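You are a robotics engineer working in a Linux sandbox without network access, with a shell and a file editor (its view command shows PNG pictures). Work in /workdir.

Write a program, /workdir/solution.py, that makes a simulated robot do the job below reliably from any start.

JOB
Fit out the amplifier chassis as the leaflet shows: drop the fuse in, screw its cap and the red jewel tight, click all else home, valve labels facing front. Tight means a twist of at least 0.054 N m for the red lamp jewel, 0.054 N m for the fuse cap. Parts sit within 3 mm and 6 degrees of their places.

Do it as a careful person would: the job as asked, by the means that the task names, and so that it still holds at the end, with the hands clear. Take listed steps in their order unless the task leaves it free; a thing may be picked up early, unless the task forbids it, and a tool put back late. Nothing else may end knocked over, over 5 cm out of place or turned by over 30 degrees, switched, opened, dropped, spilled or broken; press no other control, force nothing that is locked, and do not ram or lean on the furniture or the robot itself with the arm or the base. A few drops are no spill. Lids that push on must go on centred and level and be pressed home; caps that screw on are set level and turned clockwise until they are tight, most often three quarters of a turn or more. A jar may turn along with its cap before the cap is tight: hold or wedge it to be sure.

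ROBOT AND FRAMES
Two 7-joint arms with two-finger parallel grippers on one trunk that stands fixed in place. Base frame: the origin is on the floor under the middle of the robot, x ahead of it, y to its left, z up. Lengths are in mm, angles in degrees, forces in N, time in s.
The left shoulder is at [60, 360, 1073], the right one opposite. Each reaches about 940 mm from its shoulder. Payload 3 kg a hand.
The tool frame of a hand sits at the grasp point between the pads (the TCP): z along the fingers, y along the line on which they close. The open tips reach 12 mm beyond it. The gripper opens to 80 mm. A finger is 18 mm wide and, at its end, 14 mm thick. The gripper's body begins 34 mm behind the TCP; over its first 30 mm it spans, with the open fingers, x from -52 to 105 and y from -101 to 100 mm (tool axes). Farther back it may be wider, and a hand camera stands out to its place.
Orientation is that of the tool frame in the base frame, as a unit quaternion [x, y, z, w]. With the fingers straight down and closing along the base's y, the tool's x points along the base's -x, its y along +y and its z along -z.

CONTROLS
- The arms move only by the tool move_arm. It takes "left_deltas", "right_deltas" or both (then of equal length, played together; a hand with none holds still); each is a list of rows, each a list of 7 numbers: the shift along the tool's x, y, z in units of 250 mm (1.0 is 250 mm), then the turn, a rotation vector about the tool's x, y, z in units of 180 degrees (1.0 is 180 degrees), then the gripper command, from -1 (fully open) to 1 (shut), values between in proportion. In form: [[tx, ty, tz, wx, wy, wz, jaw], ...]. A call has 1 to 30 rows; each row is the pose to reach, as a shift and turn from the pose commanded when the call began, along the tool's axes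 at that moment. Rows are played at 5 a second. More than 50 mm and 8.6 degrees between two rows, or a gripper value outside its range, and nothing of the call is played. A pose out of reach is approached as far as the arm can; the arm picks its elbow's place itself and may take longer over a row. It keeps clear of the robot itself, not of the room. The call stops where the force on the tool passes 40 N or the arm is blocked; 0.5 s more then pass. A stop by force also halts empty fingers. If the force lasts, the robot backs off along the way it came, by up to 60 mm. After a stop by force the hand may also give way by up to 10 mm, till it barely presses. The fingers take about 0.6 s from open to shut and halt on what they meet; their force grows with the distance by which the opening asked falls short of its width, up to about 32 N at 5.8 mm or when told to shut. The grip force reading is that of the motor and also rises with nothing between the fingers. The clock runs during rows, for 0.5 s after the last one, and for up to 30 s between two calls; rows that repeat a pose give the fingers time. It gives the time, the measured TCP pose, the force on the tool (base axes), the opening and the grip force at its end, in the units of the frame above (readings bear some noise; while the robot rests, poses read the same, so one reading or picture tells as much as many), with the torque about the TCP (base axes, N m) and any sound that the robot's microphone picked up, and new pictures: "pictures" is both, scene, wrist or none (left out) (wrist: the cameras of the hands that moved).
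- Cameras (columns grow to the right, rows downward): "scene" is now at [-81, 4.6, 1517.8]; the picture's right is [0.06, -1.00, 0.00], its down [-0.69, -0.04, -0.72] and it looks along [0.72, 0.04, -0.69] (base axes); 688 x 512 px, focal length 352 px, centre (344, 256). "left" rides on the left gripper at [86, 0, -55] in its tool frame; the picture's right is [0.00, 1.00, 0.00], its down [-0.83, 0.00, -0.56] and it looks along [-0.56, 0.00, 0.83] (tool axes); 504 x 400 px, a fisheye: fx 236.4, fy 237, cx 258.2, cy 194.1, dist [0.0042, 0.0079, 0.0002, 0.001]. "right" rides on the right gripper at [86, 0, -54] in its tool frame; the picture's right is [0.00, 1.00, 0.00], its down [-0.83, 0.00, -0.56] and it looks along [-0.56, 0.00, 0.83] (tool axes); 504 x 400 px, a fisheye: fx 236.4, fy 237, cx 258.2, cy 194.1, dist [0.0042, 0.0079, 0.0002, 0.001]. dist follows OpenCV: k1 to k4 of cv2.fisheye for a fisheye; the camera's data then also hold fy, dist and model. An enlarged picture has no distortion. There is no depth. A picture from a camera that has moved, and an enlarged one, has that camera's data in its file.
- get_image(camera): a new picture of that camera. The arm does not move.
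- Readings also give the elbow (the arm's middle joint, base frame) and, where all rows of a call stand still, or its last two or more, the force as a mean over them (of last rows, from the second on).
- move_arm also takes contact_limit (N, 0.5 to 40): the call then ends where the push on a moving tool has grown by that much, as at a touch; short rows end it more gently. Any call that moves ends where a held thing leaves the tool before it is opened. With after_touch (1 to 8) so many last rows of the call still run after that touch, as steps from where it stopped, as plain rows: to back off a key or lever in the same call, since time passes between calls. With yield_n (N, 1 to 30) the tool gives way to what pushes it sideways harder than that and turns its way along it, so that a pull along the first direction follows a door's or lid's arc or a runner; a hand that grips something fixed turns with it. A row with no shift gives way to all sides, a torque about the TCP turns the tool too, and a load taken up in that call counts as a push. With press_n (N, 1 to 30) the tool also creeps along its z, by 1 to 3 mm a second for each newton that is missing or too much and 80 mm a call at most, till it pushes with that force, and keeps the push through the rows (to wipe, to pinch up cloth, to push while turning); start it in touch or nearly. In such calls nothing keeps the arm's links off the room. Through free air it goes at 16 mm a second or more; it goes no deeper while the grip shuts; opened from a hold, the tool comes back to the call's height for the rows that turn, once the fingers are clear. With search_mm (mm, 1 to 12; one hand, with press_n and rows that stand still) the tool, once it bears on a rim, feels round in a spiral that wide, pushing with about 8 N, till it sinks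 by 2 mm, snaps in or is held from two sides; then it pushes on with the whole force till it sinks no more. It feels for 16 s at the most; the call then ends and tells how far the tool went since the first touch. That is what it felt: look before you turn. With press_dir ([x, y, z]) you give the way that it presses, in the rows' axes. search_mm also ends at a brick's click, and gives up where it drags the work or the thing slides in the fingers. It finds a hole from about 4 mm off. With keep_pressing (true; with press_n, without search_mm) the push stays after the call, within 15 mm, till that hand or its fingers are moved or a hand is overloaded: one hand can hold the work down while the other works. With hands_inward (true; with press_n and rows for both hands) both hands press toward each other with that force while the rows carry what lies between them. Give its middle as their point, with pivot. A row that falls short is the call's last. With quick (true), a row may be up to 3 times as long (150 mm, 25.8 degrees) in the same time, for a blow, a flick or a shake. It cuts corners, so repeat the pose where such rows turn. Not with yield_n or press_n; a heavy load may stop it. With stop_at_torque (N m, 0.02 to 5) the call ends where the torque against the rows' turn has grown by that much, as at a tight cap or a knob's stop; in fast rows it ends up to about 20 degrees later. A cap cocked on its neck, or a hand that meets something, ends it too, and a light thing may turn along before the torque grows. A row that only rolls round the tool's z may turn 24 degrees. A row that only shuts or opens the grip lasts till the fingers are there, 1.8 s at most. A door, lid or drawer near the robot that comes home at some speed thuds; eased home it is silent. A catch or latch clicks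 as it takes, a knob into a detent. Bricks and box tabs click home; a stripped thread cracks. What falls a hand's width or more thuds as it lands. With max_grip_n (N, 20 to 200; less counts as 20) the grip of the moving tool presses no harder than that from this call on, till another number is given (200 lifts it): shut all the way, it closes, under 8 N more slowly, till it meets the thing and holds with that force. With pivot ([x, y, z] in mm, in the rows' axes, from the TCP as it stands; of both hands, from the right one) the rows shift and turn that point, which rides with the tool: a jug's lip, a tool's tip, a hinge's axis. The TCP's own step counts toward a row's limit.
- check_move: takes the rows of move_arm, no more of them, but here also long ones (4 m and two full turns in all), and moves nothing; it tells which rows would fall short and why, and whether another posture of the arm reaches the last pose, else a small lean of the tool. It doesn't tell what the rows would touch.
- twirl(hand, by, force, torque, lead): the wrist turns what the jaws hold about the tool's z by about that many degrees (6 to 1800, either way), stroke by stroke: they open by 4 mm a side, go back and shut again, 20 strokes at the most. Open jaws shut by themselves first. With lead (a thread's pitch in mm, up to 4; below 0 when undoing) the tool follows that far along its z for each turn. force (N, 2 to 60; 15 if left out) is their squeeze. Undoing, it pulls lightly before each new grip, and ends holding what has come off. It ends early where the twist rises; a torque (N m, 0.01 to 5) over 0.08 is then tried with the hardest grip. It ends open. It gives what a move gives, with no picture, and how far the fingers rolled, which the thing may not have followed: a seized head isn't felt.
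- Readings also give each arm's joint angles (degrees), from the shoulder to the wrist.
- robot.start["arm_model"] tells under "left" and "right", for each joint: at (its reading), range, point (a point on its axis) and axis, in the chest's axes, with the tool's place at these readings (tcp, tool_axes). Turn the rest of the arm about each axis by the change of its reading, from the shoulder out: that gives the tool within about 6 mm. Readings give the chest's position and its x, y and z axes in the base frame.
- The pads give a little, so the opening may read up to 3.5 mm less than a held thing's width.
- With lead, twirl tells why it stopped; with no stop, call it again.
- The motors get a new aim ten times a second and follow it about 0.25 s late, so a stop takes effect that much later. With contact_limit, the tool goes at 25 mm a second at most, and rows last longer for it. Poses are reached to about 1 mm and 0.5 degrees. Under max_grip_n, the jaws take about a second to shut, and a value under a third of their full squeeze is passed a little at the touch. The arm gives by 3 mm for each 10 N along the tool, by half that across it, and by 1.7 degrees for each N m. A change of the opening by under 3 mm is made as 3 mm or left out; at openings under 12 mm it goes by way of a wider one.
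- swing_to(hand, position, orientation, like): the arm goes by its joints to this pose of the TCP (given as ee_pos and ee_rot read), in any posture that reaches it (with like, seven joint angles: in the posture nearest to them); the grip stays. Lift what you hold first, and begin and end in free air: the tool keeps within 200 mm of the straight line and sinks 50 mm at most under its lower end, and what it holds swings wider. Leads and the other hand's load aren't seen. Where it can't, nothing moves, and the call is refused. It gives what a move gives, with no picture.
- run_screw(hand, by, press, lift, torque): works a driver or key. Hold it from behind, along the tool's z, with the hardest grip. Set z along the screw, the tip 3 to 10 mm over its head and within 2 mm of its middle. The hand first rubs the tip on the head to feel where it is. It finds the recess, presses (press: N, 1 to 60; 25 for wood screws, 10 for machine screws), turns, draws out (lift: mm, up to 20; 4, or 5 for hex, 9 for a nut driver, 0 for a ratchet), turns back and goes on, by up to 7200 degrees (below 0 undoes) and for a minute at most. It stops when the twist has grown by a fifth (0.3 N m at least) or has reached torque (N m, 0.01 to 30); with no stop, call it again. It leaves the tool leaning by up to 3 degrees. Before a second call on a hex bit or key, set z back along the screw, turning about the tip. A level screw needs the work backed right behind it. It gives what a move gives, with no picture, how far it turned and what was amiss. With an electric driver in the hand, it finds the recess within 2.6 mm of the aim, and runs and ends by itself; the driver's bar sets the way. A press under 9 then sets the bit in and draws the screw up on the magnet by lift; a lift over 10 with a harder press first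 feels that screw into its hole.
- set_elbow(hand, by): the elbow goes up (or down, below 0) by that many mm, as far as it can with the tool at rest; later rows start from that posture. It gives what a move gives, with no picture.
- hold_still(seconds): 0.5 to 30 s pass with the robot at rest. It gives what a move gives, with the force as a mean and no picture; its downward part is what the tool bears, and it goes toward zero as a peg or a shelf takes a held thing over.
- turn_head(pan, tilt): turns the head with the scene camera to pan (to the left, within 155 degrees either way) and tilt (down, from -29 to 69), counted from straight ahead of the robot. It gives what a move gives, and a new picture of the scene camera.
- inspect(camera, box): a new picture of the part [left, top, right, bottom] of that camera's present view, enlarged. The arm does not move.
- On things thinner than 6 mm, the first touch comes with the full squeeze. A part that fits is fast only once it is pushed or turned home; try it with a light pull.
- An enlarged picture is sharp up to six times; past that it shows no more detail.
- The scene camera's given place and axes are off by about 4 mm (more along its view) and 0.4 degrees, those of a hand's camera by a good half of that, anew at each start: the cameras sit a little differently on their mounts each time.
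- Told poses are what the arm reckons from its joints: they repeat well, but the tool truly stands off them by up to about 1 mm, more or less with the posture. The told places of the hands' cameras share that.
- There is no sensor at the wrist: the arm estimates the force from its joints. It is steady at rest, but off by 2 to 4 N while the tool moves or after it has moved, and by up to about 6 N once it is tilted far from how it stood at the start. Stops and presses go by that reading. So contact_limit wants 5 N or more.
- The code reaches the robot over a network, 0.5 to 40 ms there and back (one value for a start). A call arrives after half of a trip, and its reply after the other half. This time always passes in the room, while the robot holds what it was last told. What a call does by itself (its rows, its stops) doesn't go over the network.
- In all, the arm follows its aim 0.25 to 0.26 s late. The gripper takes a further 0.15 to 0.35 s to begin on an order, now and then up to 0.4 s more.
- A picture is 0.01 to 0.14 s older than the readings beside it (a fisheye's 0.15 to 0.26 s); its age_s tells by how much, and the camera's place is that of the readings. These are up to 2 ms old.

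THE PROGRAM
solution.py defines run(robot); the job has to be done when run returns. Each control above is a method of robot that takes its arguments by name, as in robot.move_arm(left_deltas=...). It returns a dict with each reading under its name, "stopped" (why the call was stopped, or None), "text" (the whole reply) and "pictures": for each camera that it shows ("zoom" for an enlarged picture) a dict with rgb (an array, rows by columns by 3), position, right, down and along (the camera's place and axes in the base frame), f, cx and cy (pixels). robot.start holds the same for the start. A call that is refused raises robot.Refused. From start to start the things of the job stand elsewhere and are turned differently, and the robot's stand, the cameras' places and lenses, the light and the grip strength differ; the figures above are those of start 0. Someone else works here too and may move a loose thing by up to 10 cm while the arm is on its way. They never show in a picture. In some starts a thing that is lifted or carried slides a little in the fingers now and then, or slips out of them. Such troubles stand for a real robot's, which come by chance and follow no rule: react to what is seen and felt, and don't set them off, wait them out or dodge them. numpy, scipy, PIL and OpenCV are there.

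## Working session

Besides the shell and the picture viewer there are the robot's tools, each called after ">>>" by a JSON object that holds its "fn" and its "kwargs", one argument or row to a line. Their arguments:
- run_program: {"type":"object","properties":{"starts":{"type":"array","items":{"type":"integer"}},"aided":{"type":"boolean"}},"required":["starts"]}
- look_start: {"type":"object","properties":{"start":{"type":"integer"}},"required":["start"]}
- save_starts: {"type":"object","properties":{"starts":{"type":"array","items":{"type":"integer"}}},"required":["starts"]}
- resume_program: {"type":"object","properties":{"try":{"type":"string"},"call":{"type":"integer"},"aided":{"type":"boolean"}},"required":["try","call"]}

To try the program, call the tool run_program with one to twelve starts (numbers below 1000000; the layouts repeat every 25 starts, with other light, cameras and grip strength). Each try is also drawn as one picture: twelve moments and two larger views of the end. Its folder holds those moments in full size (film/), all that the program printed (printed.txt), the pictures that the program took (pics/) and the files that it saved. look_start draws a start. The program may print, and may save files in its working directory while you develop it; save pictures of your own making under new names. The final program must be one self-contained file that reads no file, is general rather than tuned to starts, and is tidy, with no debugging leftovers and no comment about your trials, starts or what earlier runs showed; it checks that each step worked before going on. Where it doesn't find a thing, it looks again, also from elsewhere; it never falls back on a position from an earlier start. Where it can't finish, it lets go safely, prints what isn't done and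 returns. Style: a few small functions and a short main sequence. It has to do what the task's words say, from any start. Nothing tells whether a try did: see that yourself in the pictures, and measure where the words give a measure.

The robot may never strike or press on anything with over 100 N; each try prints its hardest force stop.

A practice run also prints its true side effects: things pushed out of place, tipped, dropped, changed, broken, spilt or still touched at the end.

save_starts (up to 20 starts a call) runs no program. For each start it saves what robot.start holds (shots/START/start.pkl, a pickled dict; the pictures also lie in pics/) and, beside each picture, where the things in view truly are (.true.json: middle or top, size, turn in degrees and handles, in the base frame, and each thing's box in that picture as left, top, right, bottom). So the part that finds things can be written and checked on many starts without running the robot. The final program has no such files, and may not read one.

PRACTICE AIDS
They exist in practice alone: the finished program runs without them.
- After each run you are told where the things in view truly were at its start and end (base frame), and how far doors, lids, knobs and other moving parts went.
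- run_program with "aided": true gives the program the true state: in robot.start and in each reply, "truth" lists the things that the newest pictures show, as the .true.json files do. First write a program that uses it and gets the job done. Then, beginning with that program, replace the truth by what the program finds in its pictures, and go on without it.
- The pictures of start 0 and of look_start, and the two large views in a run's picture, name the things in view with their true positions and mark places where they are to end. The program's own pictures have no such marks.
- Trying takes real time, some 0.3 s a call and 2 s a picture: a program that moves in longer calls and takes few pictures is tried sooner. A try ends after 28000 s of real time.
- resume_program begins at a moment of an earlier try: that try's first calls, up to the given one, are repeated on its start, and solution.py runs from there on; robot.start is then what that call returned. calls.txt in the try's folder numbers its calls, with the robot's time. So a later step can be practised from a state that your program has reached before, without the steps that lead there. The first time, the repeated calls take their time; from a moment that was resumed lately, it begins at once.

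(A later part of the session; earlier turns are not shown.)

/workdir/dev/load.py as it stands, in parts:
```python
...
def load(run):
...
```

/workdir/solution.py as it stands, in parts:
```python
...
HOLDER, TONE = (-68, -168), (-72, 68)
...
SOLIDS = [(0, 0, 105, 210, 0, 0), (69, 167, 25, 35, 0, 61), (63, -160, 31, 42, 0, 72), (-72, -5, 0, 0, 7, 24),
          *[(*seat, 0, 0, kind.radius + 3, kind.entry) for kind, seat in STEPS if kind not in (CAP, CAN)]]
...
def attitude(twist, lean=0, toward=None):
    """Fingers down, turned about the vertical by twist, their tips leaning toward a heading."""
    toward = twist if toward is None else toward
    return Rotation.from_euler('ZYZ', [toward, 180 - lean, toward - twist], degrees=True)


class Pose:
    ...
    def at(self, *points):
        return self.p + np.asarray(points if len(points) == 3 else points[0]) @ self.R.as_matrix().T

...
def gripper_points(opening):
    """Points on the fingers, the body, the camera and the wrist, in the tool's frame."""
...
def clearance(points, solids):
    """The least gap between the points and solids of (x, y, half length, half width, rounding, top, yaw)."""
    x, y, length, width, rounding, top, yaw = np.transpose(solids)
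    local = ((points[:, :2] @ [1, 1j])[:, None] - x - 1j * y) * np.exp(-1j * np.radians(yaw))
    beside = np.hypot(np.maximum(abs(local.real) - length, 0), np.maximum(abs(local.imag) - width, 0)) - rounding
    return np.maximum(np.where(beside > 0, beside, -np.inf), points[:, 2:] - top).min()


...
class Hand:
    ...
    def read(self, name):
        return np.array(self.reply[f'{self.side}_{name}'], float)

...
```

>>> {"fn": "run_program", "kwargs": {
  "starts": [0,1,3,5,6,9,12,13,16,18],
  "aided": true
}}

```text
start 0: the program crashed; ended at 42 s after 36 calls; force stops 1, the hardest at 46 N; side effects: kit chassis is still touched; picture: runs/021_start0/film.png
truly, at the start (base frame, mm): small valve middle [686.0, 626.0, 776.0], turned -91.0 degrees; small valve middle [685.0, 565.0, 776.0], turned -91.0 degrees; small valve middle [683.0, 503.0, 776.0], turned -91.0 degrees; black based valve middle [771.0, 625.0, 802.0], turned -91.0 degrees; black based valve middle [770.0, 563.0, 802.0], turned -91.0 degrees; rectifier valve middle [768.0, 501.0, 808.0], turned -91.0 degrees; screening can middle [748.0, -51.0, 776.0], turned -90.0 degrees; screening can middle [748.0, -115.0, 776.0], turned -90.0 degrees; screening can middle [748.0, -179.0, 776.0], turned -90.0 degrees; blue smoothing capacitor middle [815.0, -75.0, 777.0], turned -90.0 degrees; blue smoothing capacitor middle [815.0, -155.0, 777.0], turned -90.0 degrees; amplifier knob middle [796.0, -242.0, 748.0], turned 106.0 degrees; amplifier knob middle [700.0, -93.0, 754.0], turned -90.0 degrees; red lamp jewel middle [652.0, -119.0, 758.0], turned -90.0 degrees; fuse cap middle [700.0, -145.0, 758.0], turned -90.0 degrees; chassis parts tray middle [740.0, -115.0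, 749.0], turned -90.0 degrees
truly, at the end (base frame, mm): small valve middle [686.0, 626.0, 776.0], turned -91.0 degrees; small valve middle [685.0, 565.0, 776.0], turned -91.0 degrees; small valve middle [683.0, 503.0, 776.0], turned -91.0 degrees; black based valve middle [771.0, 625.0, 802.0], turned -91.0 degrees; black based valve middle [770.0, 563.0, 802.0], turned -91.0 degrees; rectifier valve middle [768.0, 501.0, 808.0], turned -91.0 degrees; screening can middle [748.0, -51.0, 776.0], turned -90.0 degrees; screening can middle [748.0, -115.0, 776.0], turned -90.0 degrees; screening can middle [748.0, -179.0, 776.0], turned -90.0 degrees; blue smoothing capacitor middle [815.0, -75.0, 777.0], turned -90.0 degrees; blue smoothing capacitor middle [815.0, -155.0, 777.0], turned -90.0 degrees; amplifier knob middle [796.0, -242.0, 748.0], turned 106.0 degrees; amplifier knob middle [700.0, -93.0, 754.0], turned -90.0 degrees; red lamp jewel middle [652.0, -119.0, 758.0], turned -90.0 degrees; fuse cap middle [700.0, -145.0, 758.0], turned -90.0 degrees; chassis parts tray middle [740.0, -115.0, 749.0], turned -90.0 degrees
Traceback (most recent call last):
  File "solution.py", line 757, in run
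    try: _run(_Spy(robot))
         ~~~~^^^^^^^^^^^^^
  File "solution.py", line 624, in run
    draw_closer(bench, max(735, home.p[0] - 190))
    ~~~~~~~~~~~^^^^^^^^^^^^^^^^^^^^^^^^^^^^^^^^^^
  File "solution.py", line 440, in draw_closer
    hand.settle(grasp, 10)
    ~~~~~~~~~~~^^^^^^^^^^^
  File "solution.py", line 281, in settle
    self.move(goal, pace, rest=2)
    ~~~~~~~~~^^^^^^^^^^^^^^^^^^^^
  File "solution.py", line 274, in move
    touched = self.play([way.share(s) for s in shares + [1] * (rest * last)], **options)
  File "solution.py", line 263, in play
    raise Trouble(stopped)
<run_path>.Trouble: stopped in row 3 (left hand): the force on the tool passed its limit at 46 N (the readings are from after the stop); the commanded pose is now the measured one

start 1: the program crashed; ended at 1220 s after 789 calls; force stops 2, the hardest at 40 N; side effects: kit chassis was pushed out of place; picture: runs/021_start1/film.png
truly, at the start (base frame, mm): small valve middle [641.0, 623.0, 776.0], turned -83.0 degrees; small valve middle [649.0, 562.0, 776.0], turned -83.0 degrees; small valve middle [656.0, 500.0, 776.0], turned -83.0 degrees; black based valve middle [726.0, 634.0, 802.0], turned -83.0 degrees; black based valve middle [733.0, 572.0, 802.0], turned -83.0 degrees; rectifier valve middle [741.0, 511.0, 808.0], turned -83.0 degrees; screening can middle [704.0, -49.0, 776.0], turned -91.0 degrees; screening can middle [703.0, -113.0, 776.0], turned -91.0 degrees; screening can middle [702.0, -177.0, 776.0], turned -91.0 degrees; blue smoothing capacitor middle [771.0, -74.0, 777.0], turned -91.0 degrees; blue smoothing capacitor middle [770.0, -154.0, 777.0], turned -91.0 degrees; amplifier knob middle [780.0, -240.0, 748.0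], turned -117.0 degrees; amplifier knob middle [656.0, -91.0, 754.0], turned -91.0 degrees; red lamp jewel middle [607.0, -116.0, 758.0], turned -91.0 degrees; fuse cap middle [655.0, -143.0, 758.0], turned -91.0 degrees; chassis parts tray middle [695.0, -113.0, 749.0], turned -91.0 degrees
truly, at the end (base frame, mm): small valve middle [761.0, 395.0, 824.0], turned -95.0 degrees; small valve middle [756.0, 330.0, 824.0], turned -94.0 degrees; small valve middle [752.0, 266.0, 824.0], turned -95.0 degrees; black based valve middle [829.0, 304.0, 850.0], turned -94.0 degrees; black based valve middle [824.0, 232.0, 850.0], turned -95.0 degrees; rectifier valve middle [818.0, 156.0, 857.0], turned -94.0 degrees; screening can middle [751.0, 266.0, 827.0], turned -95.0 degrees; screening can middle [756.0, 331.0, 827.0], turned -95.0 degrees; screening can middle [761.0, 396.0, 827.0], turned -64.0 degrees; blue smoothing capacitor middle [746.0, 189.0, 827.0], turned -112.0 degrees; blue smoothing capacitor middle [737.0, 119.0, 827.0], turned -95.0 degrees; amplifier knob middle [699.0, 367.0, 806.0], turned 156.0 degrees; amplifier knob middle [694.0, 300.0, 806.0], turned -95.0 degrees; red lamp jewel middle [680.0, 148.0, 810.0], turned -108.0 degrees; fuse cap middle [681.0, 65.0, 819.0], turned -150.0 degrees; chassis parts tray middle [695.0, -113.0, 749.0], turned -91.0 degrees
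Traceback (most recent call last):
  File "solution.py", line 757, in run
    try: _run(_Spy(robot))
         ~~~~^^^^^^^^^^^^^
  File "solution.py", line 635, in run
    push_back(bench, home)
    ~~~~~~~~~^^^^^^^^^^^^^
  File "solution.py", line 465, in push_back
    hand.move(far, 5, rest=1, contact_limit=36)
    ~~~~~~~~~^^^^^^^^^^^^^^^^^^^^^^^^^^^^^^^^^^
  File "solution.py", line 274, in move
    touched = self.play([way.share(s) for s in shares + [1] * (rest * last)], **options)
  File "solution.py", line 263, in play
    raise Trouble(stopped)
<run_path>.Trouble: stopped in row 11 (left hand): the force on the tool passed its limit at 40 N (the readings are from after the stop); the commanded pose is now the measured one

start 3: the program crashed; ended at 44 s after 38 calls; force stops 1, the hardest at 44 N; side effects: kit chassis is still touched; picture: runs/021_start3/film.png
truly, at the start (base frame, mm): small valve middle [650.0, 578.0, 776.0], turned -93.0 degrees; small valve middle [647.0, 516.0, 776.0], turned -93.0 degrees; small valve middle [644.0, 454.0, 776.0], turned -93.0 degrees; black based valve middle [735.0, 574.0, 802.0], turned -93.0 degrees; black based valve middle [732.0, 512.0, 802.0], turned -93.0 degrees; rectifier valve middle [729.0, 450.0, 808.0], turned -93.0 degrees; screening can middle [690.0, -108.0, 776.0], turned -92.0 degrees; screening can middle [688.0, -172.0, 776.0], turned -92.0 degrees; screening can middle [685.0, -236.0, 776.0], turned -92.0 degrees; blue smoothing capacitor middle [756.0, -135.0, 777.0], turned -92.0 degrees; blue smoothing capacitor middle [753.0, -215.0, 777.0], turned -92.0 degrees; amplifier knob middle [598.0, -100.0, 754.0], turned -92.0 degrees; amplifier knob middle [641.0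, -148.0, 754.0], turned -92.0 degrees; red lamp jewel middle [592.0, -172.0, 758.0], turned -92.0 degrees; fuse cap middle [639.0, -200.0, 758.0], turned -92.0 degrees; chassis parts tray middle [680.0, -172.0, 749.0], turned -92.0 degrees
truly, at the end (base frame, mm): small valve middle [650.0, 578.0, 776.0], turned -93.0 degrees; small valve middle [647.0, 516.0, 776.0], turned -93.0 degrees; small valve middle [644.0, 454.0, 776.0], turned -93.0 degrees; black based valve middle [735.0, 574.0, 802.0], turned -93.0 degrees; black based valve middle [732.0, 512.0, 802.0], turned -93.0 degrees; rectifier valve middle [729.0, 450.0, 808.0], turned -93.0 degrees; screening can middle [690.0, -108.0, 776.0], turned -92.0 degrees; screening can middle [688.0, -172.0, 776.0], turned -92.0 degrees; screening can middle [685.0, -236.0, 776.0], turned -92.0 degrees; blue smoothing capacitor middle [756.0, -135.0, 777.0], turned -92.0 degrees; blue smoothing capacitor middle [753.0, -215.0, 777.0], turned -92.0 degrees; amplifier knob middle [598.0, -100.0, 754.0], turned -92.0 degrees; amplifier knob middle [641.0, -148.0, 754.0], turned -92.0 degrees; red lamp jewel middle [592.0, -172.0, 758.0], turned -92.0 degrees; fuse cap middle [639.0, -200.0, 758.0], turned -92.0 degrees; amplifier chassis middle [789.0, 174.0, 803.0], turned -85.0 degrees
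Traceback (most recent call last):
  File "solution.py", line 757, in run
    try: _run(_Spy(robot))
         ~~~~^^^^^^^^^^^^^
  File "solution.py", line 624, in run
    draw_closer(bench, max(735, home.p[0] - 190))
    ~~~~~~~~~~~^^^^^^^^^^^^^^^^^^^^^^^^^^^^^^^^^^
  File "solution.py", line 440, in draw_closer
    hand.settle(grasp, 10)
    ~~~~~~~~~~~^^^^^^^^^^^
  File "solution.py", line 281, in settle
    self.move(goal, pace, rest=2)
    ~~~~~~~~~^^^^^^^^^^^^^^^^^^^^
  File "solution.py", line 274, in move
    touched = self.play([way.share(s) for s in shares + [1] * (rest * last)], **options)
  File "solution.py", line 263, in play
    raise Trouble(stopped)
<run_path>.Trouble: stopped in row 3 (left hand): the force on the tool passed its limit at 44 N (the readings are from after the stop); the commanded pose is now the measured one

start 5: the program crashed; ended at 117 s after 91 calls; force stops 1, the hardest at 45 N; side effects: kit chassis was pushed out of place; kit chassis is still touched; picture: runs/021_start5/film.png
truly, at the start (base frame, mm): small valve middle [728.0, 590.0, 776.0], turned -92.0 degrees; small valve middle [726.0, 528.0, 776.0], turned -92.0 degrees; small valve middle [724.0, 466.0, 776.0], turned -92.0 degrees; black based valve middle [813.0, 587.0, 802.0], turned -92.0 degrees; black based valve middle [811.0, 525.0, 802.0], turned -92.0 degrees; rectifier valve middle [809.0, 463.0, 808.0], turned -92.0 degrees; screening can middle [776.0, -125.0, 776.0], turned -91.0 degrees; screening can middle [775.0, -189.0, 776.0], turned -91.0 degrees; screening can middle [773.0, -253.0, 776.0], turned -91.0 degrees; blue smoothing capacitor middle [842.0, -150.0, 777.0], turned -91.0 degrees; blue smoothing capacitor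 middle [841.0, -230.0, 777.0], turned -91.0 degrees; amplifier knob middle [683.0, -119.0, 754.0], turned -91.0 degrees; amplifier knob middle [727.0, -166.0, 754.0], turned -91.0 degrees; red lamp jewel middle [679.0, -191.0, 758.0], turned -91.0 degrees; fuse cap middle [726.0, -218.0, 758.0], turned -91.0 degrees; chassis parts tray middle [767.0, -189.0, 749.0], turned -91.0 degrees
truly, at the end (base frame, mm): small valve middle [728.0, 590.0, 776.0], turned -92.0 degrees; small valve middle [726.0, 528.0, 776.0], turned -92.0 degrees; small valve middle [724.0, 466.0, 776.0], turned -92.0 degrees; black based valve middle [813.0, 587.0, 802.0], turned -92.0 degrees; black based valve middle [811.0, 525.0, 802.0], turned -92.0 degrees; rectifier valve middle [809.0, 463.0, 808.0], turned -92.0 degrees; screening can middle [776.0, -125.0, 776.0], turned -91.0 degrees; screening can middle [775.0, -189.0, 776.0], turned -91.0 degrees; screening can middle [773.0, -253.0, 776.0], turned -91.0 degrees; blue smoothing capacitor middle [842.0, -150.0, 777.0], turned -91.0 degrees; blue smoothing capacitor middle [841.0, -230.0, 777.0], turned -91.0 degrees; amplifier knob middle [683.0, -119.0, 754.0], turned -91.0 degrees; amplifier knob middle [727.0, -166.0, 754.0], turned -91.0 degrees; red lamp jewel middle [679.0, -191.0, 758.0], turned -91.0 degrees; fuse cap middle [726.0, -218.0, 758.0], turned -91.0 degrees; amplifier chassis middle [757.0, 178.0, 803.0], turned -85.0 degrees
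Traceback (most recent call last):
  File "solution.py", line 757, in run
    try: _run(_Spy(robot))
         ~~~~^^^^^^^^^^^^^
  File "solution.py", line 624, in run
    draw_closer(bench, max(735, home.p[0] - 190))
    ~~~~~~~~~~~^^^^^^^^^^^^^^^^^^^^^^^^^^^^^^^^^^
  File "solution.py", line 440, in draw_closer
    hand.settle(grasp, 10)
    ~~~~~~~~~~~^^^^^^^^^^^
  File "solution.py", line 281, in settle
    self.move(goal, pace, rest=2)
    ~~~~~~~~~^^^^^^^^^^^^^^^^^^^^
  File "solution.py", line 274, in move
    touched = self.play([way.share(s) for s in shares + [1] * (rest * last)], **options)
  File "solution.py", line 263, in play
    raise Trouble(stopped)
<run_path>.Trouble: stopped in row 3 (left hand): the force on the tool passed its limit at 45 N (the readings are from after the stop); the commanded pose is now the measured one

start 6: the program crashed; ended at 47 s after 40 calls; force stops 1, the hardest at 51 N; side effects: kit chassis is still touched; picture: runs/021_start6/film.png
truly, at the start (base frame, mm): small valve middle [646.0, 627.0, 776.0], turned -90.0 degrees; small valve middle [646.0, 565.0, 776.0], turned -90.0 degrees; small valve middle [646.0, 503.0, 776.0], turned -90.0 degrees; black based valve middle [731.0, 626.0, 802.0], turned -90.0 degrees; black based valve middle [731.0, 564.0, 802.0], turned -90.0 degrees; rectifier valve middle [731.0, 502.0, 808.0], turned -90.0 degrees; screening can middle [698.0, -51.0, 776.0], turned -90.0 degrees; screening can middle [905.0, -119.0, 755.0], turned 98.0 degrees; screening can middle [698.0, -179.0, 776.0], turned -90.0 degrees; blue smoothing capacitor middle [765.0, -75.0, 777.0], turned -90.0 degrees; blue smoothing capacitor middle [765.0, -155.0, 777.0], turned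 -90.0 degrees; amplifier knob middle [605.0, -47.0, 754.0], turned -90.0 degrees; amplifier knob middle [650.0, -93.0, 754.0], turned -90.0 degrees; red lamp jewel middle [602.0, -119.0, 758.0], turned -90.0 degrees; fuse cap middle [650.0, -145.0, 758.0], turned -90.0 degrees; chassis parts tray middle [690.0, -115.0, 749.0], turned -90.0 degrees
truly, at the end (base frame, mm): small valve middle [646.0, 627.0, 776.0], turned -90.0 degrees; small valve middle [646.0, 565.0, 776.0], turned -90.0 degrees; small valve middle [646.0, 503.0, 776.0], turned -90.0 degrees; black based valve middle [731.0, 626.0, 802.0], turned -90.0 degrees; black based valve middle [731.0, 564.0, 802.0], turned -90.0 degrees; rectifier valve middle [731.0, 502.0, 808.0], turned -90.0 degrees; screening can middle [698.0, -51.0, 776.0], turned -90.0 degrees; screening can middle [905.0, -119.0, 755.0], turned 98.0 degrees; screening can middle [698.0, -179.0, 776.0], turned -90.0 degrees; blue smoothing capacitor middle [765.0, -75.0, 777.0], turned -90.0 degrees; blue smoothing capacitor middle [765.0, -155.0, 777.0], turned -90.0 degrees; amplifier knob middle [605.0, -47.0, 754.0], turned -90.0 degrees; amplifier knob middle [650.0, -93.0, 754.0], turned -90.0 degrees; red lamp jewel middle [602.0, -119.0, 758.0], turned -90.0 degrees; fuse cap middle [650.0, -145.0, 758.0], turned -90.0 degrees; chassis parts tray middle [690.0, -115.0, 749.0], turned -90.0 degrees
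Traceback (most recent call last):
  File "solution.py", line 757, in run
    try: _run(_Spy(robot))
         ~~~~^^^^^^^^^^^^^
  File "solution.py", line 624, in run
    draw_closer(bench, max(735, home.p[0] - 190))
    ~~~~~~~~~~~^^^^^^^^^^^^^^^^^^^^^^^^^^^^^^^^^^
  File "solution.py", line 440, in draw_closer
    hand.settle(grasp, 10)
    ~~~~~~~~~~~^^^^^^^^^^^
  File "solution.py", line 281, in settle
    self.move(goal, pace, rest=2)
    ~~~~~~~~~^^^^^^^^^^^^^^^^^^^^
  File "solution.py", line 274, in move
    touched = self.play([way.share(s) for s in shares + [1] * (rest * last)], **options)
  File "solution.py", line 263, in play
    raise Trouble(stopped)
<run_path>.Trouble: stopped in row 2 (left hand): the force on the tool passed its limit at 51 N (the readings are from after the stop); the commanded pose is now the measured one

start 9: the program crashed; ended at 43 s after 37 calls; force stops 1, the hardest at 44 N; side effects: kit chassis is still touched; picture: runs/021_start9/film.png
truly, at the start (base frame, mm): cartridge fuse middle [627.0, -252.0, 762.0], turned -89.0 degrees; small valve middle [628.0, 574.0, 776.0], turned -87.0 degrees; small valve middle [631.0, 512.0, 776.0], turned -87.0 degrees; small valve middle [635.0, 450.0, 776.0], turned -87.0 degrees; black based valve middle [713.0, 578.0, 802.0], turned -87.0 degrees; black based valve middle [716.0, 517.0, 802.0], turned -87.0 degrees; rectifier valve middle [720.0, 455.0, 808.0], turned -87.0 degrees; screening can middle [708.0, -123.0, 776.0], turned -89.0 degrees; screening can middle [709.0, -187.0, 776.0], turned -89.0 degrees; screening can middle [710.0, -251.0, 776.0], turned -89.0 degrees; blue smoothing capacitor middle [776.0, -147.0, 777.0], turned -89.0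 degrees; blue smoothing capacitor middle [777.0, -227.0, 777.0], turned -89.0 degrees; amplifier knob middle [615.0, -121.0, 754.0], turned -89.0 degrees; amplifier knob middle [661.0, -166.0, 754.0], turned -89.0 degrees; red lamp jewel middle [613.0, -193.0, 758.0], turned -89.0 degrees; fuse cap middle [661.0, -218.0, 758.0], turned -89.0 degrees
truly, at the end (base frame, mm): cartridge fuse middle [627.0, -252.0, 762.0], turned -89.0 degrees; small valve middle [628.0, 574.0, 776.0], turned -87.0 degrees; small valve middle [631.0, 512.0, 776.0], turned -87.0 degrees; small valve middle [635.0, 450.0, 776.0], turned -87.0 degrees; black based valve middle [713.0, 578.0, 802.0], turned -87.0 degrees; black based valve middle [716.0, 517.0, 802.0], turned -87.0 degrees; rectifier valve middle [720.0, 455.0, 808.0], turned -87.0 degrees; screening can middle [708.0, -123.0, 776.0], turned -89.0 degrees; screening can middle [709.0, -187.0, 776.0], turned -89.0 degrees; screening can middle [710.0, -251.0, 776.0], turned -89.0 degrees; blue smoothing capacitor middle [776.0, -147.0, 777.0], turned -89.0 degrees; blue smoothing capacitor middle [777.0, -227.0, 777.0], turned -89.0 degrees; amplifier knob middle [615.0, -121.0, 754.0], turned -89.0 degrees; amplifier knob middle [661.0, -166.0, 754.0], turned -89.0 degrees; red lamp jewel middle [613.0, -193.0, 758.0], turned -89.0 degrees; fuse cap middle [661.0, -218.0, 758.0], turned -89.0 degrees
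Traceback (most recent call last):
  File "solution.py", line 757, in run
    try: _run(_Spy(robot))
         ~~~~^^^^^^^^^^^^^
  File "solution.py", line 624, in run
    draw_closer(bench, max(735, home.p[0] - 190))
    ~~~~~~~~~~~^^^^^^^^^^^^^^^^^^^^^^^^^^^^^^^^^^
  File "solution.py", line 440, in draw_closer
    hand.settle(grasp, 10)
    ~~~~~~~~~~~^^^^^^^^^^^
  File "solution.py", line 281, in settle
    self.move(goal, pace, rest=2)
    ~~~~~~~~~^^^^^^^^^^^^^^^^^^^^
  File "solution.py", line 274, in move
    touched = self.play([way.share(s) for s in shares + [1] * (rest * last)], **options)
  File "solution.py", line 263, in play
    raise Trouble(stopped)
<run_path>.Trouble: stopped in row 2 (left hand): the force on the tool passed its limit at 44 N (the readings are from after the stop); the commanded pose is now the measured one

start 12: the program crashed; ended at 12 s after 12 calls; force stops 0; side effects: none; picture: runs/021_start12/film.png
truly, at the start (base frame, mm): small valve middle [647.0, 632.0, 776.0], turned -93.0 degrees; small valve middle [644.0, 570.0, 776.0], turned -93.0 degrees; small valve middle [641.0, 508.0, 776.0], turned -93.0 degrees; black based valve middle [732.0, 628.0, 802.0], turned -93.0 degrees; black based valve middle [729.0, 566.0, 802.0], turned -93.0 degrees; rectifier valve middle [726.0, 504.0, 808.0], turned -93.0 degrees; screening can middle [701.0, -65.0, 776.0], turned -88.0 degrees; screening can middle [703.0, -129.0, 776.0], turned -88.0 degrees; screening can middle [562.0, -222.0, 755.0], turned -82.0 degrees; blue smoothing capacitor middle [769.0, -87.0, 777.0], turned -88.0 degrees; blue smoothing capacitor middle [772.0, -167.0, 777.0], turned -88.0 degrees; amplifier knob middle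 [555.0, -85.0, 748.0], turned 25.0 degrees; amplifier knob middle [654.0, -109.0, 754.0], turned -88.0 degrees; red lamp jewel middle [607.0, -137.0, 758.0], turned -88.0 degrees; fuse cap middle [656.0, -161.0, 758.0], turned -88.0 degrees; chassis parts tray middle [695.0, -130.0, 749.0], turned -88.0 degrees
truly, at the end (base frame, mm): small valve middle [647.0, 632.0, 776.0], turned -93.0 degrees; small valve middle [644.0, 570.0, 776.0], turned -93.0 degrees; small valve middle [641.0, 508.0, 776.0], turned -93.0 degrees; black based valve middle [732.0, 628.0, 802.0], turned -93.0 degrees; black based valve middle [729.0, 566.0, 802.0], turned -93.0 degrees; rectifier valve middle [726.0, 504.0, 808.0], turned -93.0 degrees; screening can middle [701.0, -65.0, 776.0], turned -88.0 degrees; screening can middle [703.0, -129.0, 776.0], turned -88.0 degrees; screening can middle [562.0, -222.0, 755.0], turned -82.0 degrees; blue smoothing capacitor middle [769.0, -87.0, 777.0], turned -88.0 degrees; blue smoothing capacitor middle [772.0, -167.0, 777.0], turned -88.0 degrees; amplifier knob middle [555.0, -85.0, 748.0], turned 25.0 degrees; amplifier knob middle [654.0, -109.0, 754.0], turned -88.0 degrees; red lamp jewel middle [607.0, -137.0, 758.0], turned -88.0 degrees; fuse cap middle [656.0, -161.0, 758.0], turned -88.0 degrees; hand microphone middle [434.0, 669.0, 774.0], turned 94.0 degrees
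Traceback (most recent call last):
  File "solution.py", line 757, in run
    try: _run(_Spy(robot))
         ~~~~^^^^^^^^^^^^^
  File "solution.py", line 621, in run
    survey(bench)
    ~~~~~~^^^^^^^
  File "solution.py", line 660, in survey
    if bench.chassis is None: bench.chassis = found[0]
                                              ~~~~~^^^
TypeError: 'NoneType' object is not subscriptable

start 13: the program crashed; ended at 50 s after 40 calls; force stops 1, the hardest at 42 N; side effects: kit chassis is still touched; picture: runs/021_start13/film.png
truly, at the start (base frame, mm): small valve middle [652.0, 587.0, 776.0], turned -100.0 degrees; small valve middle [641.0, 526.0, 776.0], turned -100.0 degrees; small valve middle [630.0, 465.0, 776.0], turned -100.0 degrees; black based valve middle [736.0, 572.0, 802.0], turned -100.0 degrees; black based valve middle [725.0, 511.0, 802.0], turned -100.0 degrees; rectifier valve middle [714.0, 450.0, 808.0], turned -100.0 degrees; screening can middle [684.0, -103.0, 776.0], turned -91.0 degrees; screening can middle [683.0, -167.0, 776.0], turned -91.0 degrees; screening can middle [682.0, -231.0, 776.0], turned -91.0 degrees; blue smoothing capacitor middle [751.0, -128.0, 777.0], turned -91.0 degrees; blue smoothing capacitor middle [749.0, -208.0, 777.0], turned -91.0 degrees; amplifier knob middle [591.0, -97.0, 754.0], turned -91.0 degrees; amplifier knob middle [636.0, -144.0, 754.0], turned -91.0 degrees; red lamp jewel middle [587.0, -169.0, 758.0], turned -91.0 degrees; fuse cap middle [635.0, -196.0, 758.0], turned -91.0 degrees; chassis parts tray middle [675.0, -167.0, 749.0], turned -91.0 degrees
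truly, at the end (base frame, mm): small valve middle [652.0, 587.0, 776.0], turned -100.0 degrees; small valve middle [641.0, 526.0, 776.0], turned -100.0 degrees; small valve middle [630.0, 465.0, 776.0], turned -100.0 degrees; black based valve middle [736.0, 572.0, 802.0], turned -100.0 degrees; black based valve middle [725.0, 511.0, 802.0], turned -100.0 degrees; rectifier valve middle [714.0, 450.0, 808.0], turned -100.0 degrees; screening can middle [684.0, -103.0, 776.0], turned -91.0 degrees; screening can middle [683.0, -167.0, 776.0], turned -91.0 degrees; screening can middle [682.0, -231.0, 776.0], turned -91.0 degrees; blue smoothing capacitor middle [751.0, -128.0, 777.0], turned -91.0 degrees; blue smoothing capacitor middle [749.0, -208.0, 777.0], turned -91.0 degrees; amplifier knob middle [591.0, -97.0, 754.0], turned -91.0 degrees; amplifier knob middle [636.0, -144.0, 754.0], turned -91.0 degrees; red lamp jewel middle [587.0, -169.0, 758.0], turned -91.0 degrees; fuse cap middle [635.0, -196.0, 758.0], turned -91.0 degrees; amplifier chassis middle [788.0, 174.0, 803.0], turned -86.0 degrees
Traceback (most recent call last):
  File "solution.py", line 757, in run
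    try: _run(_Spy(robot))
         ~~~~^^^^^^^^^^^^^
  File "solution.py", line 624, in run
    draw_closer(bench, max(735, home.p[0] - 190))
    ~~~~~~~~~~~^^^^^^^^^^^^^^^^^^^^^^^^^^^^^^^^^^
  File "solution.py", line 440, in draw_closer
    hand.settle(grasp, 10)
    ~~~~~~~~~~~^^^^^^^^^^^
  File "solution.py", line 281, in settle
    self.move(goal, pace, rest=2)
    ~~~~~~~~~^^^^^^^^^^^^^^^^^^^^
  File "solution.py", line 274, in move
    touched = self.play([way.share(s) for s in shares + [1] * (rest * last)], **options)
  File "solution.py", line 263, in play
    raise Trouble(stopped)
<run_path>.Trouble: stopped in row 3 (left hand): the force on the tool passed its limit at 42 N (the readings are from after the stop); the commanded pose is now the measured one

start 16: the program crashed; ended at 83 s after 68 calls; force stops 1, the hardest at 44 N; side effects: kit chassis was pushed out of place; kit chassis is still touched; picture: runs/021_start16/film.png
truly, at the start (base frame, mm): small valve middle [741.0, 571.0, 776.0], turned -95.0 degrees; small valve middle [736.0, 509.0, 776.0], turned -95.0 degrees; small valve middle [731.0, 447.0, 776.0], turned -95.0 degrees; black based valve middle [826.0, 564.0, 802.0], turned -95.0 degrees; black based valve middle [821.0, 502.0, 802.0], turned -95.0 degrees; rectifier valve middle [816.0, 440.0, 808.0], turned -95.0 degrees; screening can middle [802.0, -109.0, 776.0], turned -92.0 degrees; screening can middle [800.0, -173.0, 776.0], turned -92.0 degrees; screening can middle [797.0, -237.0, 776.0], turned -92.0 degrees; blue smoothing capacitor middle [868.0, -136.0, 777.0], turned -92.0 degrees; blue smoothing capacitor middle [865.0, -216.0, 777.0], turned -92.0 degrees; amplifier knob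 middle [710.0, -101.0, 754.0], turned -92.0 degrees; amplifier knob middle [753.0, -149.0, 754.0], turned -92.0 degrees; red lamp jewel middle [704.0, -173.0, 758.0], turned -92.0 degrees; fuse cap middle [751.0, -201.0, 758.0], turned -92.0 degrees; chassis parts tray middle [792.0, -173.0, 749.0], turned -92.0 degrees
truly, at the end (base frame, mm): small valve middle [741.0, 571.0, 776.0], turned -95.0 degrees; small valve middle [736.0, 509.0, 776.0], turned -95.0 degrees; small valve middle [731.0, 447.0, 776.0], turned -95.0 degrees; black based valve middle [826.0, 564.0, 802.0], turned -95.0 degrees; black based valve middle [821.0, 502.0, 802.0], turned -95.0 degrees; rectifier valve middle [816.0, 440.0, 808.0], turned -95.0 degrees; screening can middle [802.0, -109.0, 776.0], turned -92.0 degrees; screening can middle [800.0, -173.0, 776.0], turned -92.0 degrees; screening can middle [797.0, -237.0, 776.0], turned -92.0 degrees; blue smoothing capacitor middle [868.0, -136.0, 777.0], turned -92.0 degrees; blue smoothing capacitor middle [865.0, -216.0, 777.0], turned -92.0 degrees; amplifier knob middle [710.0, -101.0, 754.0], turned -92.0 degrees; amplifier knob middle [753.0, -149.0, 754.0], turned -92.0 degrees; red lamp jewel middle [704.0, -173.0, 758.0], turned -92.0 degrees; fuse cap middle [751.0, -201.0, 758.0], turned -92.0 degrees; amplifier chassis middle [853.0, 172.0, 803.0], turned -86.0 degrees
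Traceback (most recent call last):
  File "solution.py", line 757, in run
    try: _run(_Spy(robot))
         ~~~~^^^^^^^^^^^^^
  File "solution.py", line 624, in run
    draw_closer(bench, max(735, home.p[0] - 190))
    ~~~~~~~~~~~^^^^^^^^^^^^^^^^^^^^^^^^^^^^^^^^^^
  File "solution.py", line 441, in draw_closer
    hand.grip(0)
    ~~~~~~~~~^^^
  File "solution.py", line 294, in grip
    self.play([Pose()] * 3)
    ~~~~~~~~~^^^^^^^^^^^^^^
  File "solution.py", line 263, in play
    raise Trouble(stopped)
<run_path>.Trouble: stopped in row 1 (left hand): the force on the tool passed its limit at 44 N (the readings are from after the stop); the commanded pose is now the measured one

start 18: the program crashed; ended at 50 s after 41 calls; force stops 1, the hardest at 41 N; side effects: kit chassis is still touched; picture: runs/021_start18/film.png
truly, at the start (base frame, mm): small valve middle [701.0, 675.0, 776.0], turned -86.0 degrees; small valve middle [706.0, 613.0, 776.0], turned -86.0 degrees; small valve middle [710.0, 551.0, 776.0], turned -86.0 degrees; black based valve middle [786.0, 681.0, 802.0], turned -86.0 degrees; black based valve middle [790.0, 619.0, 802.0], turned -86.0 degrees; rectifier valve middle [795.0, 557.0, 808.0], turned -86.0 degrees; screening can middle [724.0, -6.0, 776.0], turned -92.0 degrees; screening can middle [722.0, -70.0, 776.0], turned -92.0 degrees; screening can middle [719.0, -134.0, 776.0], turned -92.0 degrees; blue smoothing capacitor middle [790.0, -32.0, 777.0], turned -92.0 degrees; blue smoothing capacitor middle [787.0, -112.0, 777.0], turned -92.0 degrees; amplifier knob middle [631.0, 2.0, 754.0], turned -92.0 degrees; amplifier knob middle [674.0, -46.0, 754.0], turned -92.0 degrees; red lamp jewel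 middle [626.0, -70.0, 758.0], turned -92.0 degrees; fuse cap middle [673.0, -98.0, 758.0], turned -92.0 degrees; chassis parts tray middle [714.0, -69.0, 749.0], turned -92.0 degrees
truly, at the end (base frame, mm): small valve middle [701.0, 675.0, 776.0], turned -86.0 degrees; small valve middle [706.0, 613.0, 776.0], turned -86.0 degrees; small valve middle [710.0, 551.0, 776.0], turned -86.0 degrees; black based valve middle [786.0, 681.0, 802.0], turned -86.0 degrees; black based valve middle [790.0, 619.0, 802.0], turned -86.0 degrees; rectifier valve middle [795.0, 557.0, 808.0], turned -86.0 degrees; screening can middle [724.0, -6.0, 776.0], turned -92.0 degrees; screening can middle [722.0, -70.0, 776.0], turned -92.0 degrees; screening can middle [719.0, -134.0, 776.0], turned -92.0 degrees; blue smoothing capacitor middle [790.0, -32.0, 777.0], turned -92.0 degrees; blue smoothing capacitor middle [787.0, -112.0, 777.0], turned -92.0 degrees; amplifier knob middle [631.0, 2.0, 754.0], turned -92.0 degrees; amplifier knob middle [674.0, -46.0, 754.0], turned -92.0 degrees; red lamp jewel middle [626.0, -70.0, 758.0], turned -92.0 degrees; fuse cap middle [673.0, -98.0, 758.0], turned -92.0 degrees; amplifier chassis middle [837.0, 273.0, 803.0], turned -85.0 degrees
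Traceback (most recent call last):
  File "solution.py", line 757, in run
    try: _run(_Spy(robot))
         ~~~~^^^^^^^^^^^^^
  File "solution.py", line 624, in run
    draw_closer(bench, max(735, home.p[0] - 190))
    ~~~~~~~~~~~^^^^^^^^^^^^^^^^^^^^^^^^^^^^^^^^^^
  File "solution.py", line 440, in draw_closer
    hand.settle(grasp, 10)
    ~~~~~~~~~~~^^^^^^^^^^^
  File "solution.py", line 281, in settle
    self.move(goal, pace, rest=2)
    ~~~~~~~~~^^^^^^^^^^^^^^^^^^^^
  File "solution.py", line 274, in move
    touched = self.play([way.share(s) for s in shares + [1] * (rest * last)], **options)
  File "solution.py", line 263, in play
    raise Trouble(stopped)
<run_path>.Trouble: stopped in row 3 (left hand): the force on the tool passed its limit at 41 N (the readings are from after the stop); the commanded pose is now the measured one
```

```bash
cd /workdir; for s in 0 6 16; do tail -3 runs/021_start$s/notes.txt | head -2 | cut -c1-170; done; python3 - <<'E'
import os;os.chdir('/tmp');exec(open('/workdir/solution.py').read())
S=np.array([(*s,0) for s in SOLIDS if s[:2] not in (HOLDER,)])
for lean in (0,5,10,15):
  for tw in (-90,-75,-60,-45,-30):
    p=Pose([*HOLDER,16+30*np.sin(np.radians(lean))],attitude(tw,lean,-25));print(lean,tw,round(clearance(p.at(gripper_points(40)),S[1:]),1),end=' | ')
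  print()
E
cut -c1-150 runs/021_start1/notes.txt | grep -v " plan \| held  \| grip \|> twirl fingers rolled: 10.\.0 | strokes: .$" | awk '!/ twirl \[/ || NR%5==0'
```

```text
#30 stroke True 60.69 [782 50.2 811.5][-90 180 0]
#36    > move_arm stopped in row 3 (left hand): the force on the tool passed its limit at 46 N (the readings are from after the stop)
#34 stroke True 63.10 [729.6 46.6 811.5][-90 180 0]
#40    > move_arm stopped in row 2 (left hand): the force on the tool passed its limit at 51 N (the readings are from after the stop)
#62 stroke True 59.13 [795.3 -0.7 816.2][-26.1 171 63.9]
#68    > move_arm stopped in row 1 (left hand): the force on the tool passed its limit at 44 N (the readings are from after the stop)
0 -90 -22.0 | 0 -75 -22.0 | 0 -60 -8.0 | 0 -45 6.0 | 0 -30 22.3 | 
5 -90 2.0 | 5 -75 -11.4 | 5 -60 1.8 | 5 -45 10.0 | 5 -30 22.1 | 
10 -90 5.5 | 10 -75 2.9 | 10 -60 7.0 | 10 -45 14.7 | 10 -30 21.9 | 
15 -90 9.5 | 15 -75 8.6 | 15 -60 10.9 | 15 -45 19.8 | 15 -30 21.7 | 
#16 survey 16
#21 chassis [814.5 220.6 795.5] -0.12
#21 stroke False 41.56 [742.6 288.7 811.5][-90 180 0]
#29 pulled 41.56 [19.3 -3.5 -2]
#35 chassis [777.4 224.6 795.5] 5.25
#35 stroke True 67.53 [725 51 811.5][-90 180 0]
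#42 pulled 67.53 [14 11 -15.3]
#49 chassis [738.7 230.1 795.5] -4.05
#49 stroke False 3.73 [671.7 303 811.5][-90 180 0]
#57 pulled 3.73 [19.8 6.1 -0.2]
#64 chassis [733.9 229.5 795.5] -3.16
#64 stroke False -1.11 [665.7 301.3 811.5][-90 180 0]
#68 pulled -1.11 [14 9.6 0.1]
#75 chassis [733.7 229.6 795.5] -3.07
#75 stroke False -1.32 [665.4 301.3 811.5][-90 180 0]
#82 pulled -1.32 [16 10.8 -0.5]
#87 chassis [733.7 230 795.5] -3.09
#87 stroke False -1.35 [665.4 301.8 811.5][-90 180 0]
#92 pulled -1.35 [13 9.3 -0.1]
#99 chassis [732.6 229.5 795.5] -2.94
#99 stroke False -2.36 [664.2 301.1 811.5][-90 180 0]
#105 pulled -2.36 [11.9 10.2 0.5]
#112 chassis [731.9 229.4 795.5] -2.87
#112 stroke False -3.06 [663.4 300.9 811.5][-90 180 0]
#120 pulled -3.06 [8.3 11.7 0.3]
#127 chassis [731.5 229.7 795.5] -2.78
#127 stroke False -3.53 [662.8 301.1 811.5][-90 180 0]
#135 pulled -3.53 [7.4 9.5 0.1]
#140 chassis [730.8 229.7 795.5] -2.73
#140 stroke False -4.19 [662.1 301 811.5][-90 180 0]
#147 pulled -4.19 [5.9 9.9 1.3]
#154 chassis [730.5 229.4 795.5] -2.61
#154 stroke False -4.46 [661.7 300.7 811.5][-90 180 0]
#162 pulled -4.46 [5.5 9.6 0.2]
#169 chassis [729.7 229.4 795.5] -2.50
#169 stroke False -5.34 [660.7 300.5 811.5][-90 180 0]
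#177 pulled -5.34 [0.9 11.8 2.6]
#182 chassis [728.9 229.4 795.5] -2.46
#193 calibrated left 3 [3 1.4 -1.4 -0.2 0.1 0 5.1 0.9 0.1] res 0.43 [734.1 230.1 795.5] -2.37
#211 calibrated right 3 [-1.7 0 1.3 -0 0.1 0.2 0.5 -2.4 -0.2] res 0.43 [734.5 227.7 795.5] -2.61
#239 touch cartridge fuse [0.2 0.7 20.4] [-0.5 1 -0.2]
#240    > move_arm the left tool went since the first touch: [-1.0, 0.7, 0.0] | stopped in row 10 (left hand): it sank and bears again, or is held fro
#240 in cartridge fuse False [-0.7 2.1 4.1] [0.7 0.4 0.1] [5]
#243 done cartridge fuse [0.1 1 0] 0 0.00
#263 touch fuse cap [0.3 -0.6 9] [0.2 -0.2 0.5]
#263 in fuse cap False [0.3 -0.6 9] [0.2 -0.2 0.5] [20.2]
#266 done fuse cap [1.1 -4 4] 27 -0.00
#279 twirl [-0.8 4 -0.8] 127.18 [13.9 39.2 13.5 99.6 -12 42.9 -19.5] 380.00
#295 twirl [-0.5 4 -1.9] 127.64 [14.5 39.3 12.8 99.6 -12.1 42.5 -19] 444.70
#311    > twirl fingers rolled: 64.0 | strokes: 3 | stopped: the twist at the wrist rose to the torque asked for
#311 twirl [1 2.5 -4.1] 136.46 [16.2 39.7 11 98.8 -10.5 42.8 -11.1] 507.40
#313 done fuse cap [1.1 1 0] 0 -0.00
#329 touch red lamp jewel [0.4 0.7 6.6] [-0.1 1.3 -0.2]
#329 in red lamp jewel False [0.4 0.7 6.6] [-0.1 1.3 -0.2] [21.8]
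#332 done red lamp jewel [0.3 1.8 3.2] 0 0.00
#338 twirl [0 3 -0.8] 127.28 [6.7 35.7 13.2 108.1 -12.2 37.6 -25.4] 544.20
#350 twirl [-1.5 3.7 -1.1] 127.38 [7.2 35.3 12.7 108.7 -11.8 37.1 -25.6] 604.00
#368 twirl [-0.6 3.3 -2.9] 127.54 [7.6 35.7 12.2 108.4 -11.6 37 -25.5] 671.90
#370    > twirl fingers rolled: 1.0 | strokes: 2 | stopped: the twist at the wrist rose to the torque asked for
#372 done red lamp jewel [0.3 0.8 0.2] 0 -0.00
#394 touch amplifier knob [-0.3 -0 10.4] [0.2 -0.3 1.2]
#395    > move_arm the left tool went since the first touch: [-0.4, 1.9, -10.0] | heard: snap | stopped in row 10 (left hand): it sank and bears again
#395 in amplifier knob True [-0.6 2.6 0.1] [0.7 -0.8 0.3] [25.9]
#398 done amplifier knob [-0.6 1.1 0.5] 0 -0.00
#447 touch amplifier knob [0.2 -0 10.9] [0.2 0.4 1.6]
#448    > move_arm the left tool went since the first touch: [-1.5, 2.0, -11.0] | heard: snap | stopped in row 10 (left hand): it sank and bears again
#448 in amplifier knob True [-1.2 2 -0.4] [1.6 0.1 2.3] [25.7]
#451 done amplifier knob [-0.7 1.2 0.5] 0 0.00
#470 touch small valve [0.2 0.6 6.8] [-1.2 -0.7 0.8]
#471    > move_arm heard: snap
#471 in small valve True [1.3 2 -0.4] [-11.5 4.1 30] [19.9]
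#474 done small valve [0.8 1.8 -0.2] 2 -0.39
#495 touch small valve [0.4 1.3 6.3] [-0.3 0.3 0]
#496    > move_arm heard: snap
#496 in small valve True [1 2.3 -0.4] [-11.6 4.2 30.1] [19.9]
#499 done small valve [-0.2 1.8 -0.2] 1 0.61
#520 touch small valve [-0.4 0.7 6.8] [-0.4 0.2 0.1]
#521    > move_arm heard: snap
#521 in small valve True [0.7 1.4 -0.2] [-12.1 2.6 29.8] [19.2]
#524 done small valve [-0.1 0.9 -0.2] 3 -0.39
#545 touch screening can [0.2 -0.1 12.7] [-0.5 0.1 0.7]
#546    > move_arm the left tool went since the first touch: [-1.3, 2.7, -12.9] | heard: snap | stopped in row 10 (left hand): it sank and bears again
#546 in screening can True [-0.9 2.5 0.1] [-5.2 0.1 5.1] [29.3]
#549 done screening can [-0.2 1.8 0] 0 -0.00
#569 touch screening can [0.1 -0.2 13.2] [-0.1 -0.4 0.1]
#570    > move_arm the left tool went since the first touch: [-1.8, 2.5, -12.9] | heard: snap | stopped in row 10 (left hand): it sank and bears again
#570 in screening can True [-1.8 2.3 -0.1] [-4.8 -0.3 3.6] [29.3]
#573 done screening can [-0.2 1.8 0] 0 -0.00
#597 touch screening can [0.2 0.4 12.8] [-1 -0.8 1]
#598    > move_arm the left tool went since the first touch: [-2.3, 2.7, -12.9] | heard: snap | stopped in row 10 (left hand): the force on the tool p
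#598 TROUBLE screening can stopped in row 10 (left hand): the force on the tool passed its limit at 40 N (the readings are from after the stop); the c
#600 near ((small valve (730.00 397.00 824.00) 3) (small valve (727.00 332.00 824.00) 1) (rectifier valve (741.00 511.00 808.00) 0) (screening can (72
#609 survey 6
#621    > move_arm heard: pop
#631 touch screening can [0.3 -0.2 12.9] [-1.6 -0.7 0.2]
#632    > move_arm the left tool went since the first touch: [-1.4, 2.4, -12.9] | heard: snap | stopped in row 10 (left hand): it sank and bears again
#632 in screening can True [-0.9 2 0] [-5.8 -1.8 3.9] [29.3]
#635 done screening can [-1.1 1.9 0] 0 0.00
#658 held SLID [-0.7 0 -13.8] 0 -0.00
#663 touch blue smoothing capacitor [0.3 0.4 17.6] [0.1 1.3 -1.6]
#664    > move_arm the right tool went since the first touch: [0.3, 1.8, -5.1] | heard: snap | stopped in row 10 (right hand): it sank and bears again
#664 in blue smoothing capacitor True [0.4 2.2 12.4] [-0.8 -0.6 -1.6] [33.6]
#667 done blue smoothing capacitor [0.3 1.7 -0.2] 1 -0.00
#690 touch blue smoothing capacitor [0.7 0.6 8.9] [2 0.4 -0.6]
#691    > move_arm heard: snap
#691 in blue smoothing capacitor True [1.2 1.2 -0.7] [-4 -3.6 29.3] [35]
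#694 done blue smoothing capacitor [0.5 1.4 -0.2] 0 -0.00
#721 touch rectifier valve [0.5 1.1 10] [-0.3 0.7 1.3]
#722    > move_arm heard: snap
#722 in rectifier valve True [2.5 0.5 0] [-4.3 4.1 30] [36]
#725 done rectifier valve [1.6 1 0.5] 2 -0.39
#746 touch black based valve [0.7 0.9 10.4] [-0.9 0.5 1.2]
#747    > move_arm heard: snap
#747 in black based valve True [2 1.7 -0.6] [-8.2 6.8 29.6] [30.5]
#750 done black based valve [1.2 1.1 -0.2] 1 -0.39
#774 touch black based valve [0.5 1 10.5] [-1.1 0.1 0.1]
#775    > move_arm heard: snap
#775 in black based valve True [1.6 2.2 -0.7] [-7.5 5.8 30.2] [30.5]
#778 done black based valve [-0.1 1.2 -0.2] 1 -0.39
#785 pushed [-13.1 3 -1.7] [-4.2 1.6 -1.7]
#789    > move_arm stopped in row 11 (left hand): the force on the tool passed its limit at 40 N (the readings are from after the stop)
#789 real time 1742.76 cpu 15.22
```

```bash
cd /workdir && for s in 0 1 3 5 6 9 12 13 16 18; do echo -n "$s $(stat -c %y runs/021_start$s/film.png | cut -c12-19) $(tail -1 runs/021_start$s/notes.txt | cut -c1-26); "; done; echo; python3 - <<'E'
import pickle,numpy as np
np.set_printoptions(precision=1,suppress=True)
L=pickle.load(open('runs/021_start1/log.pkl','rb'))
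for n,name,kw,rec in L[-8:]:
    if 'left_ee_pos' in rec: print(n,kw,rec['time_s'],rec['left_ee_pos'],rec['left_wrist_force'],rec['left_wrist_torque'],rec['left_joint angles'],rec['left_elbow'])
E
python3 - <<'E'
import cv2,glob
f=sorted(glob.glob('/workdir/runs/021_start1/film/*'))[-1];im=cv2.imread(f);print(im.shape)
g=sorted(glob.glob('/workdir/runs/020_start17/film/*'))[-1];i2=cv2.imread(g)
import numpy as np
h,w=im.shape[:2]
c=lambda i:cv2.resize(i[int(h*.3):int(h*.8),int(w*.25):int(w*.75)],None,fx=2.2,fy=2.2)
cv2.imwrite('/workdir/dev/a.png',np.hstack([c(im),c(i2)]))
E
```

```text
0 00:00:00 #36 real time 57.25 cpu 1.; 1 00:00:00 #789 real time 1742.76 cpu; 3 00:00:00 #38 real time 55.54 cpu 1.; 5 00:00:00 #91 real time 149.80 cpu 3; 6 00:00:00 #40 real time 64.86 cpu 1.; 9 00:00:00 #37 real time 54.43 cpu 1.; 12 00:00:00 #12 real time 15.86 cpu 0.; 13 00:00:00 #40 real time 57.66 cpu 1.; 16 00:00:00 #68 real time 109.45 cpu 2; 18 00:00:00 #41 real time 68.60 cpu 1.; 
782 {} 1209.7 [607.5, 404.4, 787.7] [0.5, -0.5, -1.3] [0.11, -0.08, 0.06] [-24.7, 34.8, 22.4, 139.3, 17.8, -22.9, -30.1] [294.0, 433.0, 1289.1]
783 {} 1210.4 [607.5, 404.4, 787.7] [0.4, -0.4, -1.2] [0.11, -0.1, 0.05] [-24.7, 34.8, 22.4, 139.3, 17.8, -22.9, -30.1] [294.0, 433.0, 1289.1]
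784 {} 1211.1 [606.9, 403.0, 787.6] [0.5, 0.2, -1.4] [-0.06, 0.0, -0.04] [-24.6, 34.8, 22.4, 139.5, 17.9, -23.0, -30.0] [294.1, 432.1, 1288.9]
785 {'contact_limit': 36} 1213.8 [650.8, 403.1, 785.8] [-13.1, 3.0, -1.7] [0.08, -0.1, -0.13] [-18.9, 37.1, 17.8, 130.8, 20.0, -16.7, -30.9] [308.1, 418.1, 1277.9]
786 {} 1214.8 [597.0, 401.6, 786.0] [-0.1, -0.8, -0.5] [0.29, -0.08, 0.08] [-27.2, 35.0, 25.4, 140.9, 20.1, -24.4, -33.1] [292.0, 439.0, 1289.0]
787 {} 1216.5 [591.9, 176.7, 787.7] [2.4, 2.1, -1.9] [0.0, 0.17, -0.11] [17.6, 36.8, 14.4, 129.3, 58.0, -24.3, -36.4] [295.0, 264.1, 1278.0]
788 {} 1217.7 [592.1, 64.1, 787.8] [1.0, 0.5, -1.6] [-0.04, 0.13, 0.01] [37.6, 44.8, 6.2, 104.2, 105.5, -23.3, -73.3] [277.0, 182.0, 1239.8]
789 {'contact_limit': 36} 1220.3 [629.6, 57.7, 788.0] [0.2, 1.5, -1.7] [-0.04, -0.04, -0.06] [26.6, 51.2, 17.0, 91.4, 110.5, -29.6, -89.3] [313.8, 206.0, 1210.0]
(400, 640, 3)
```

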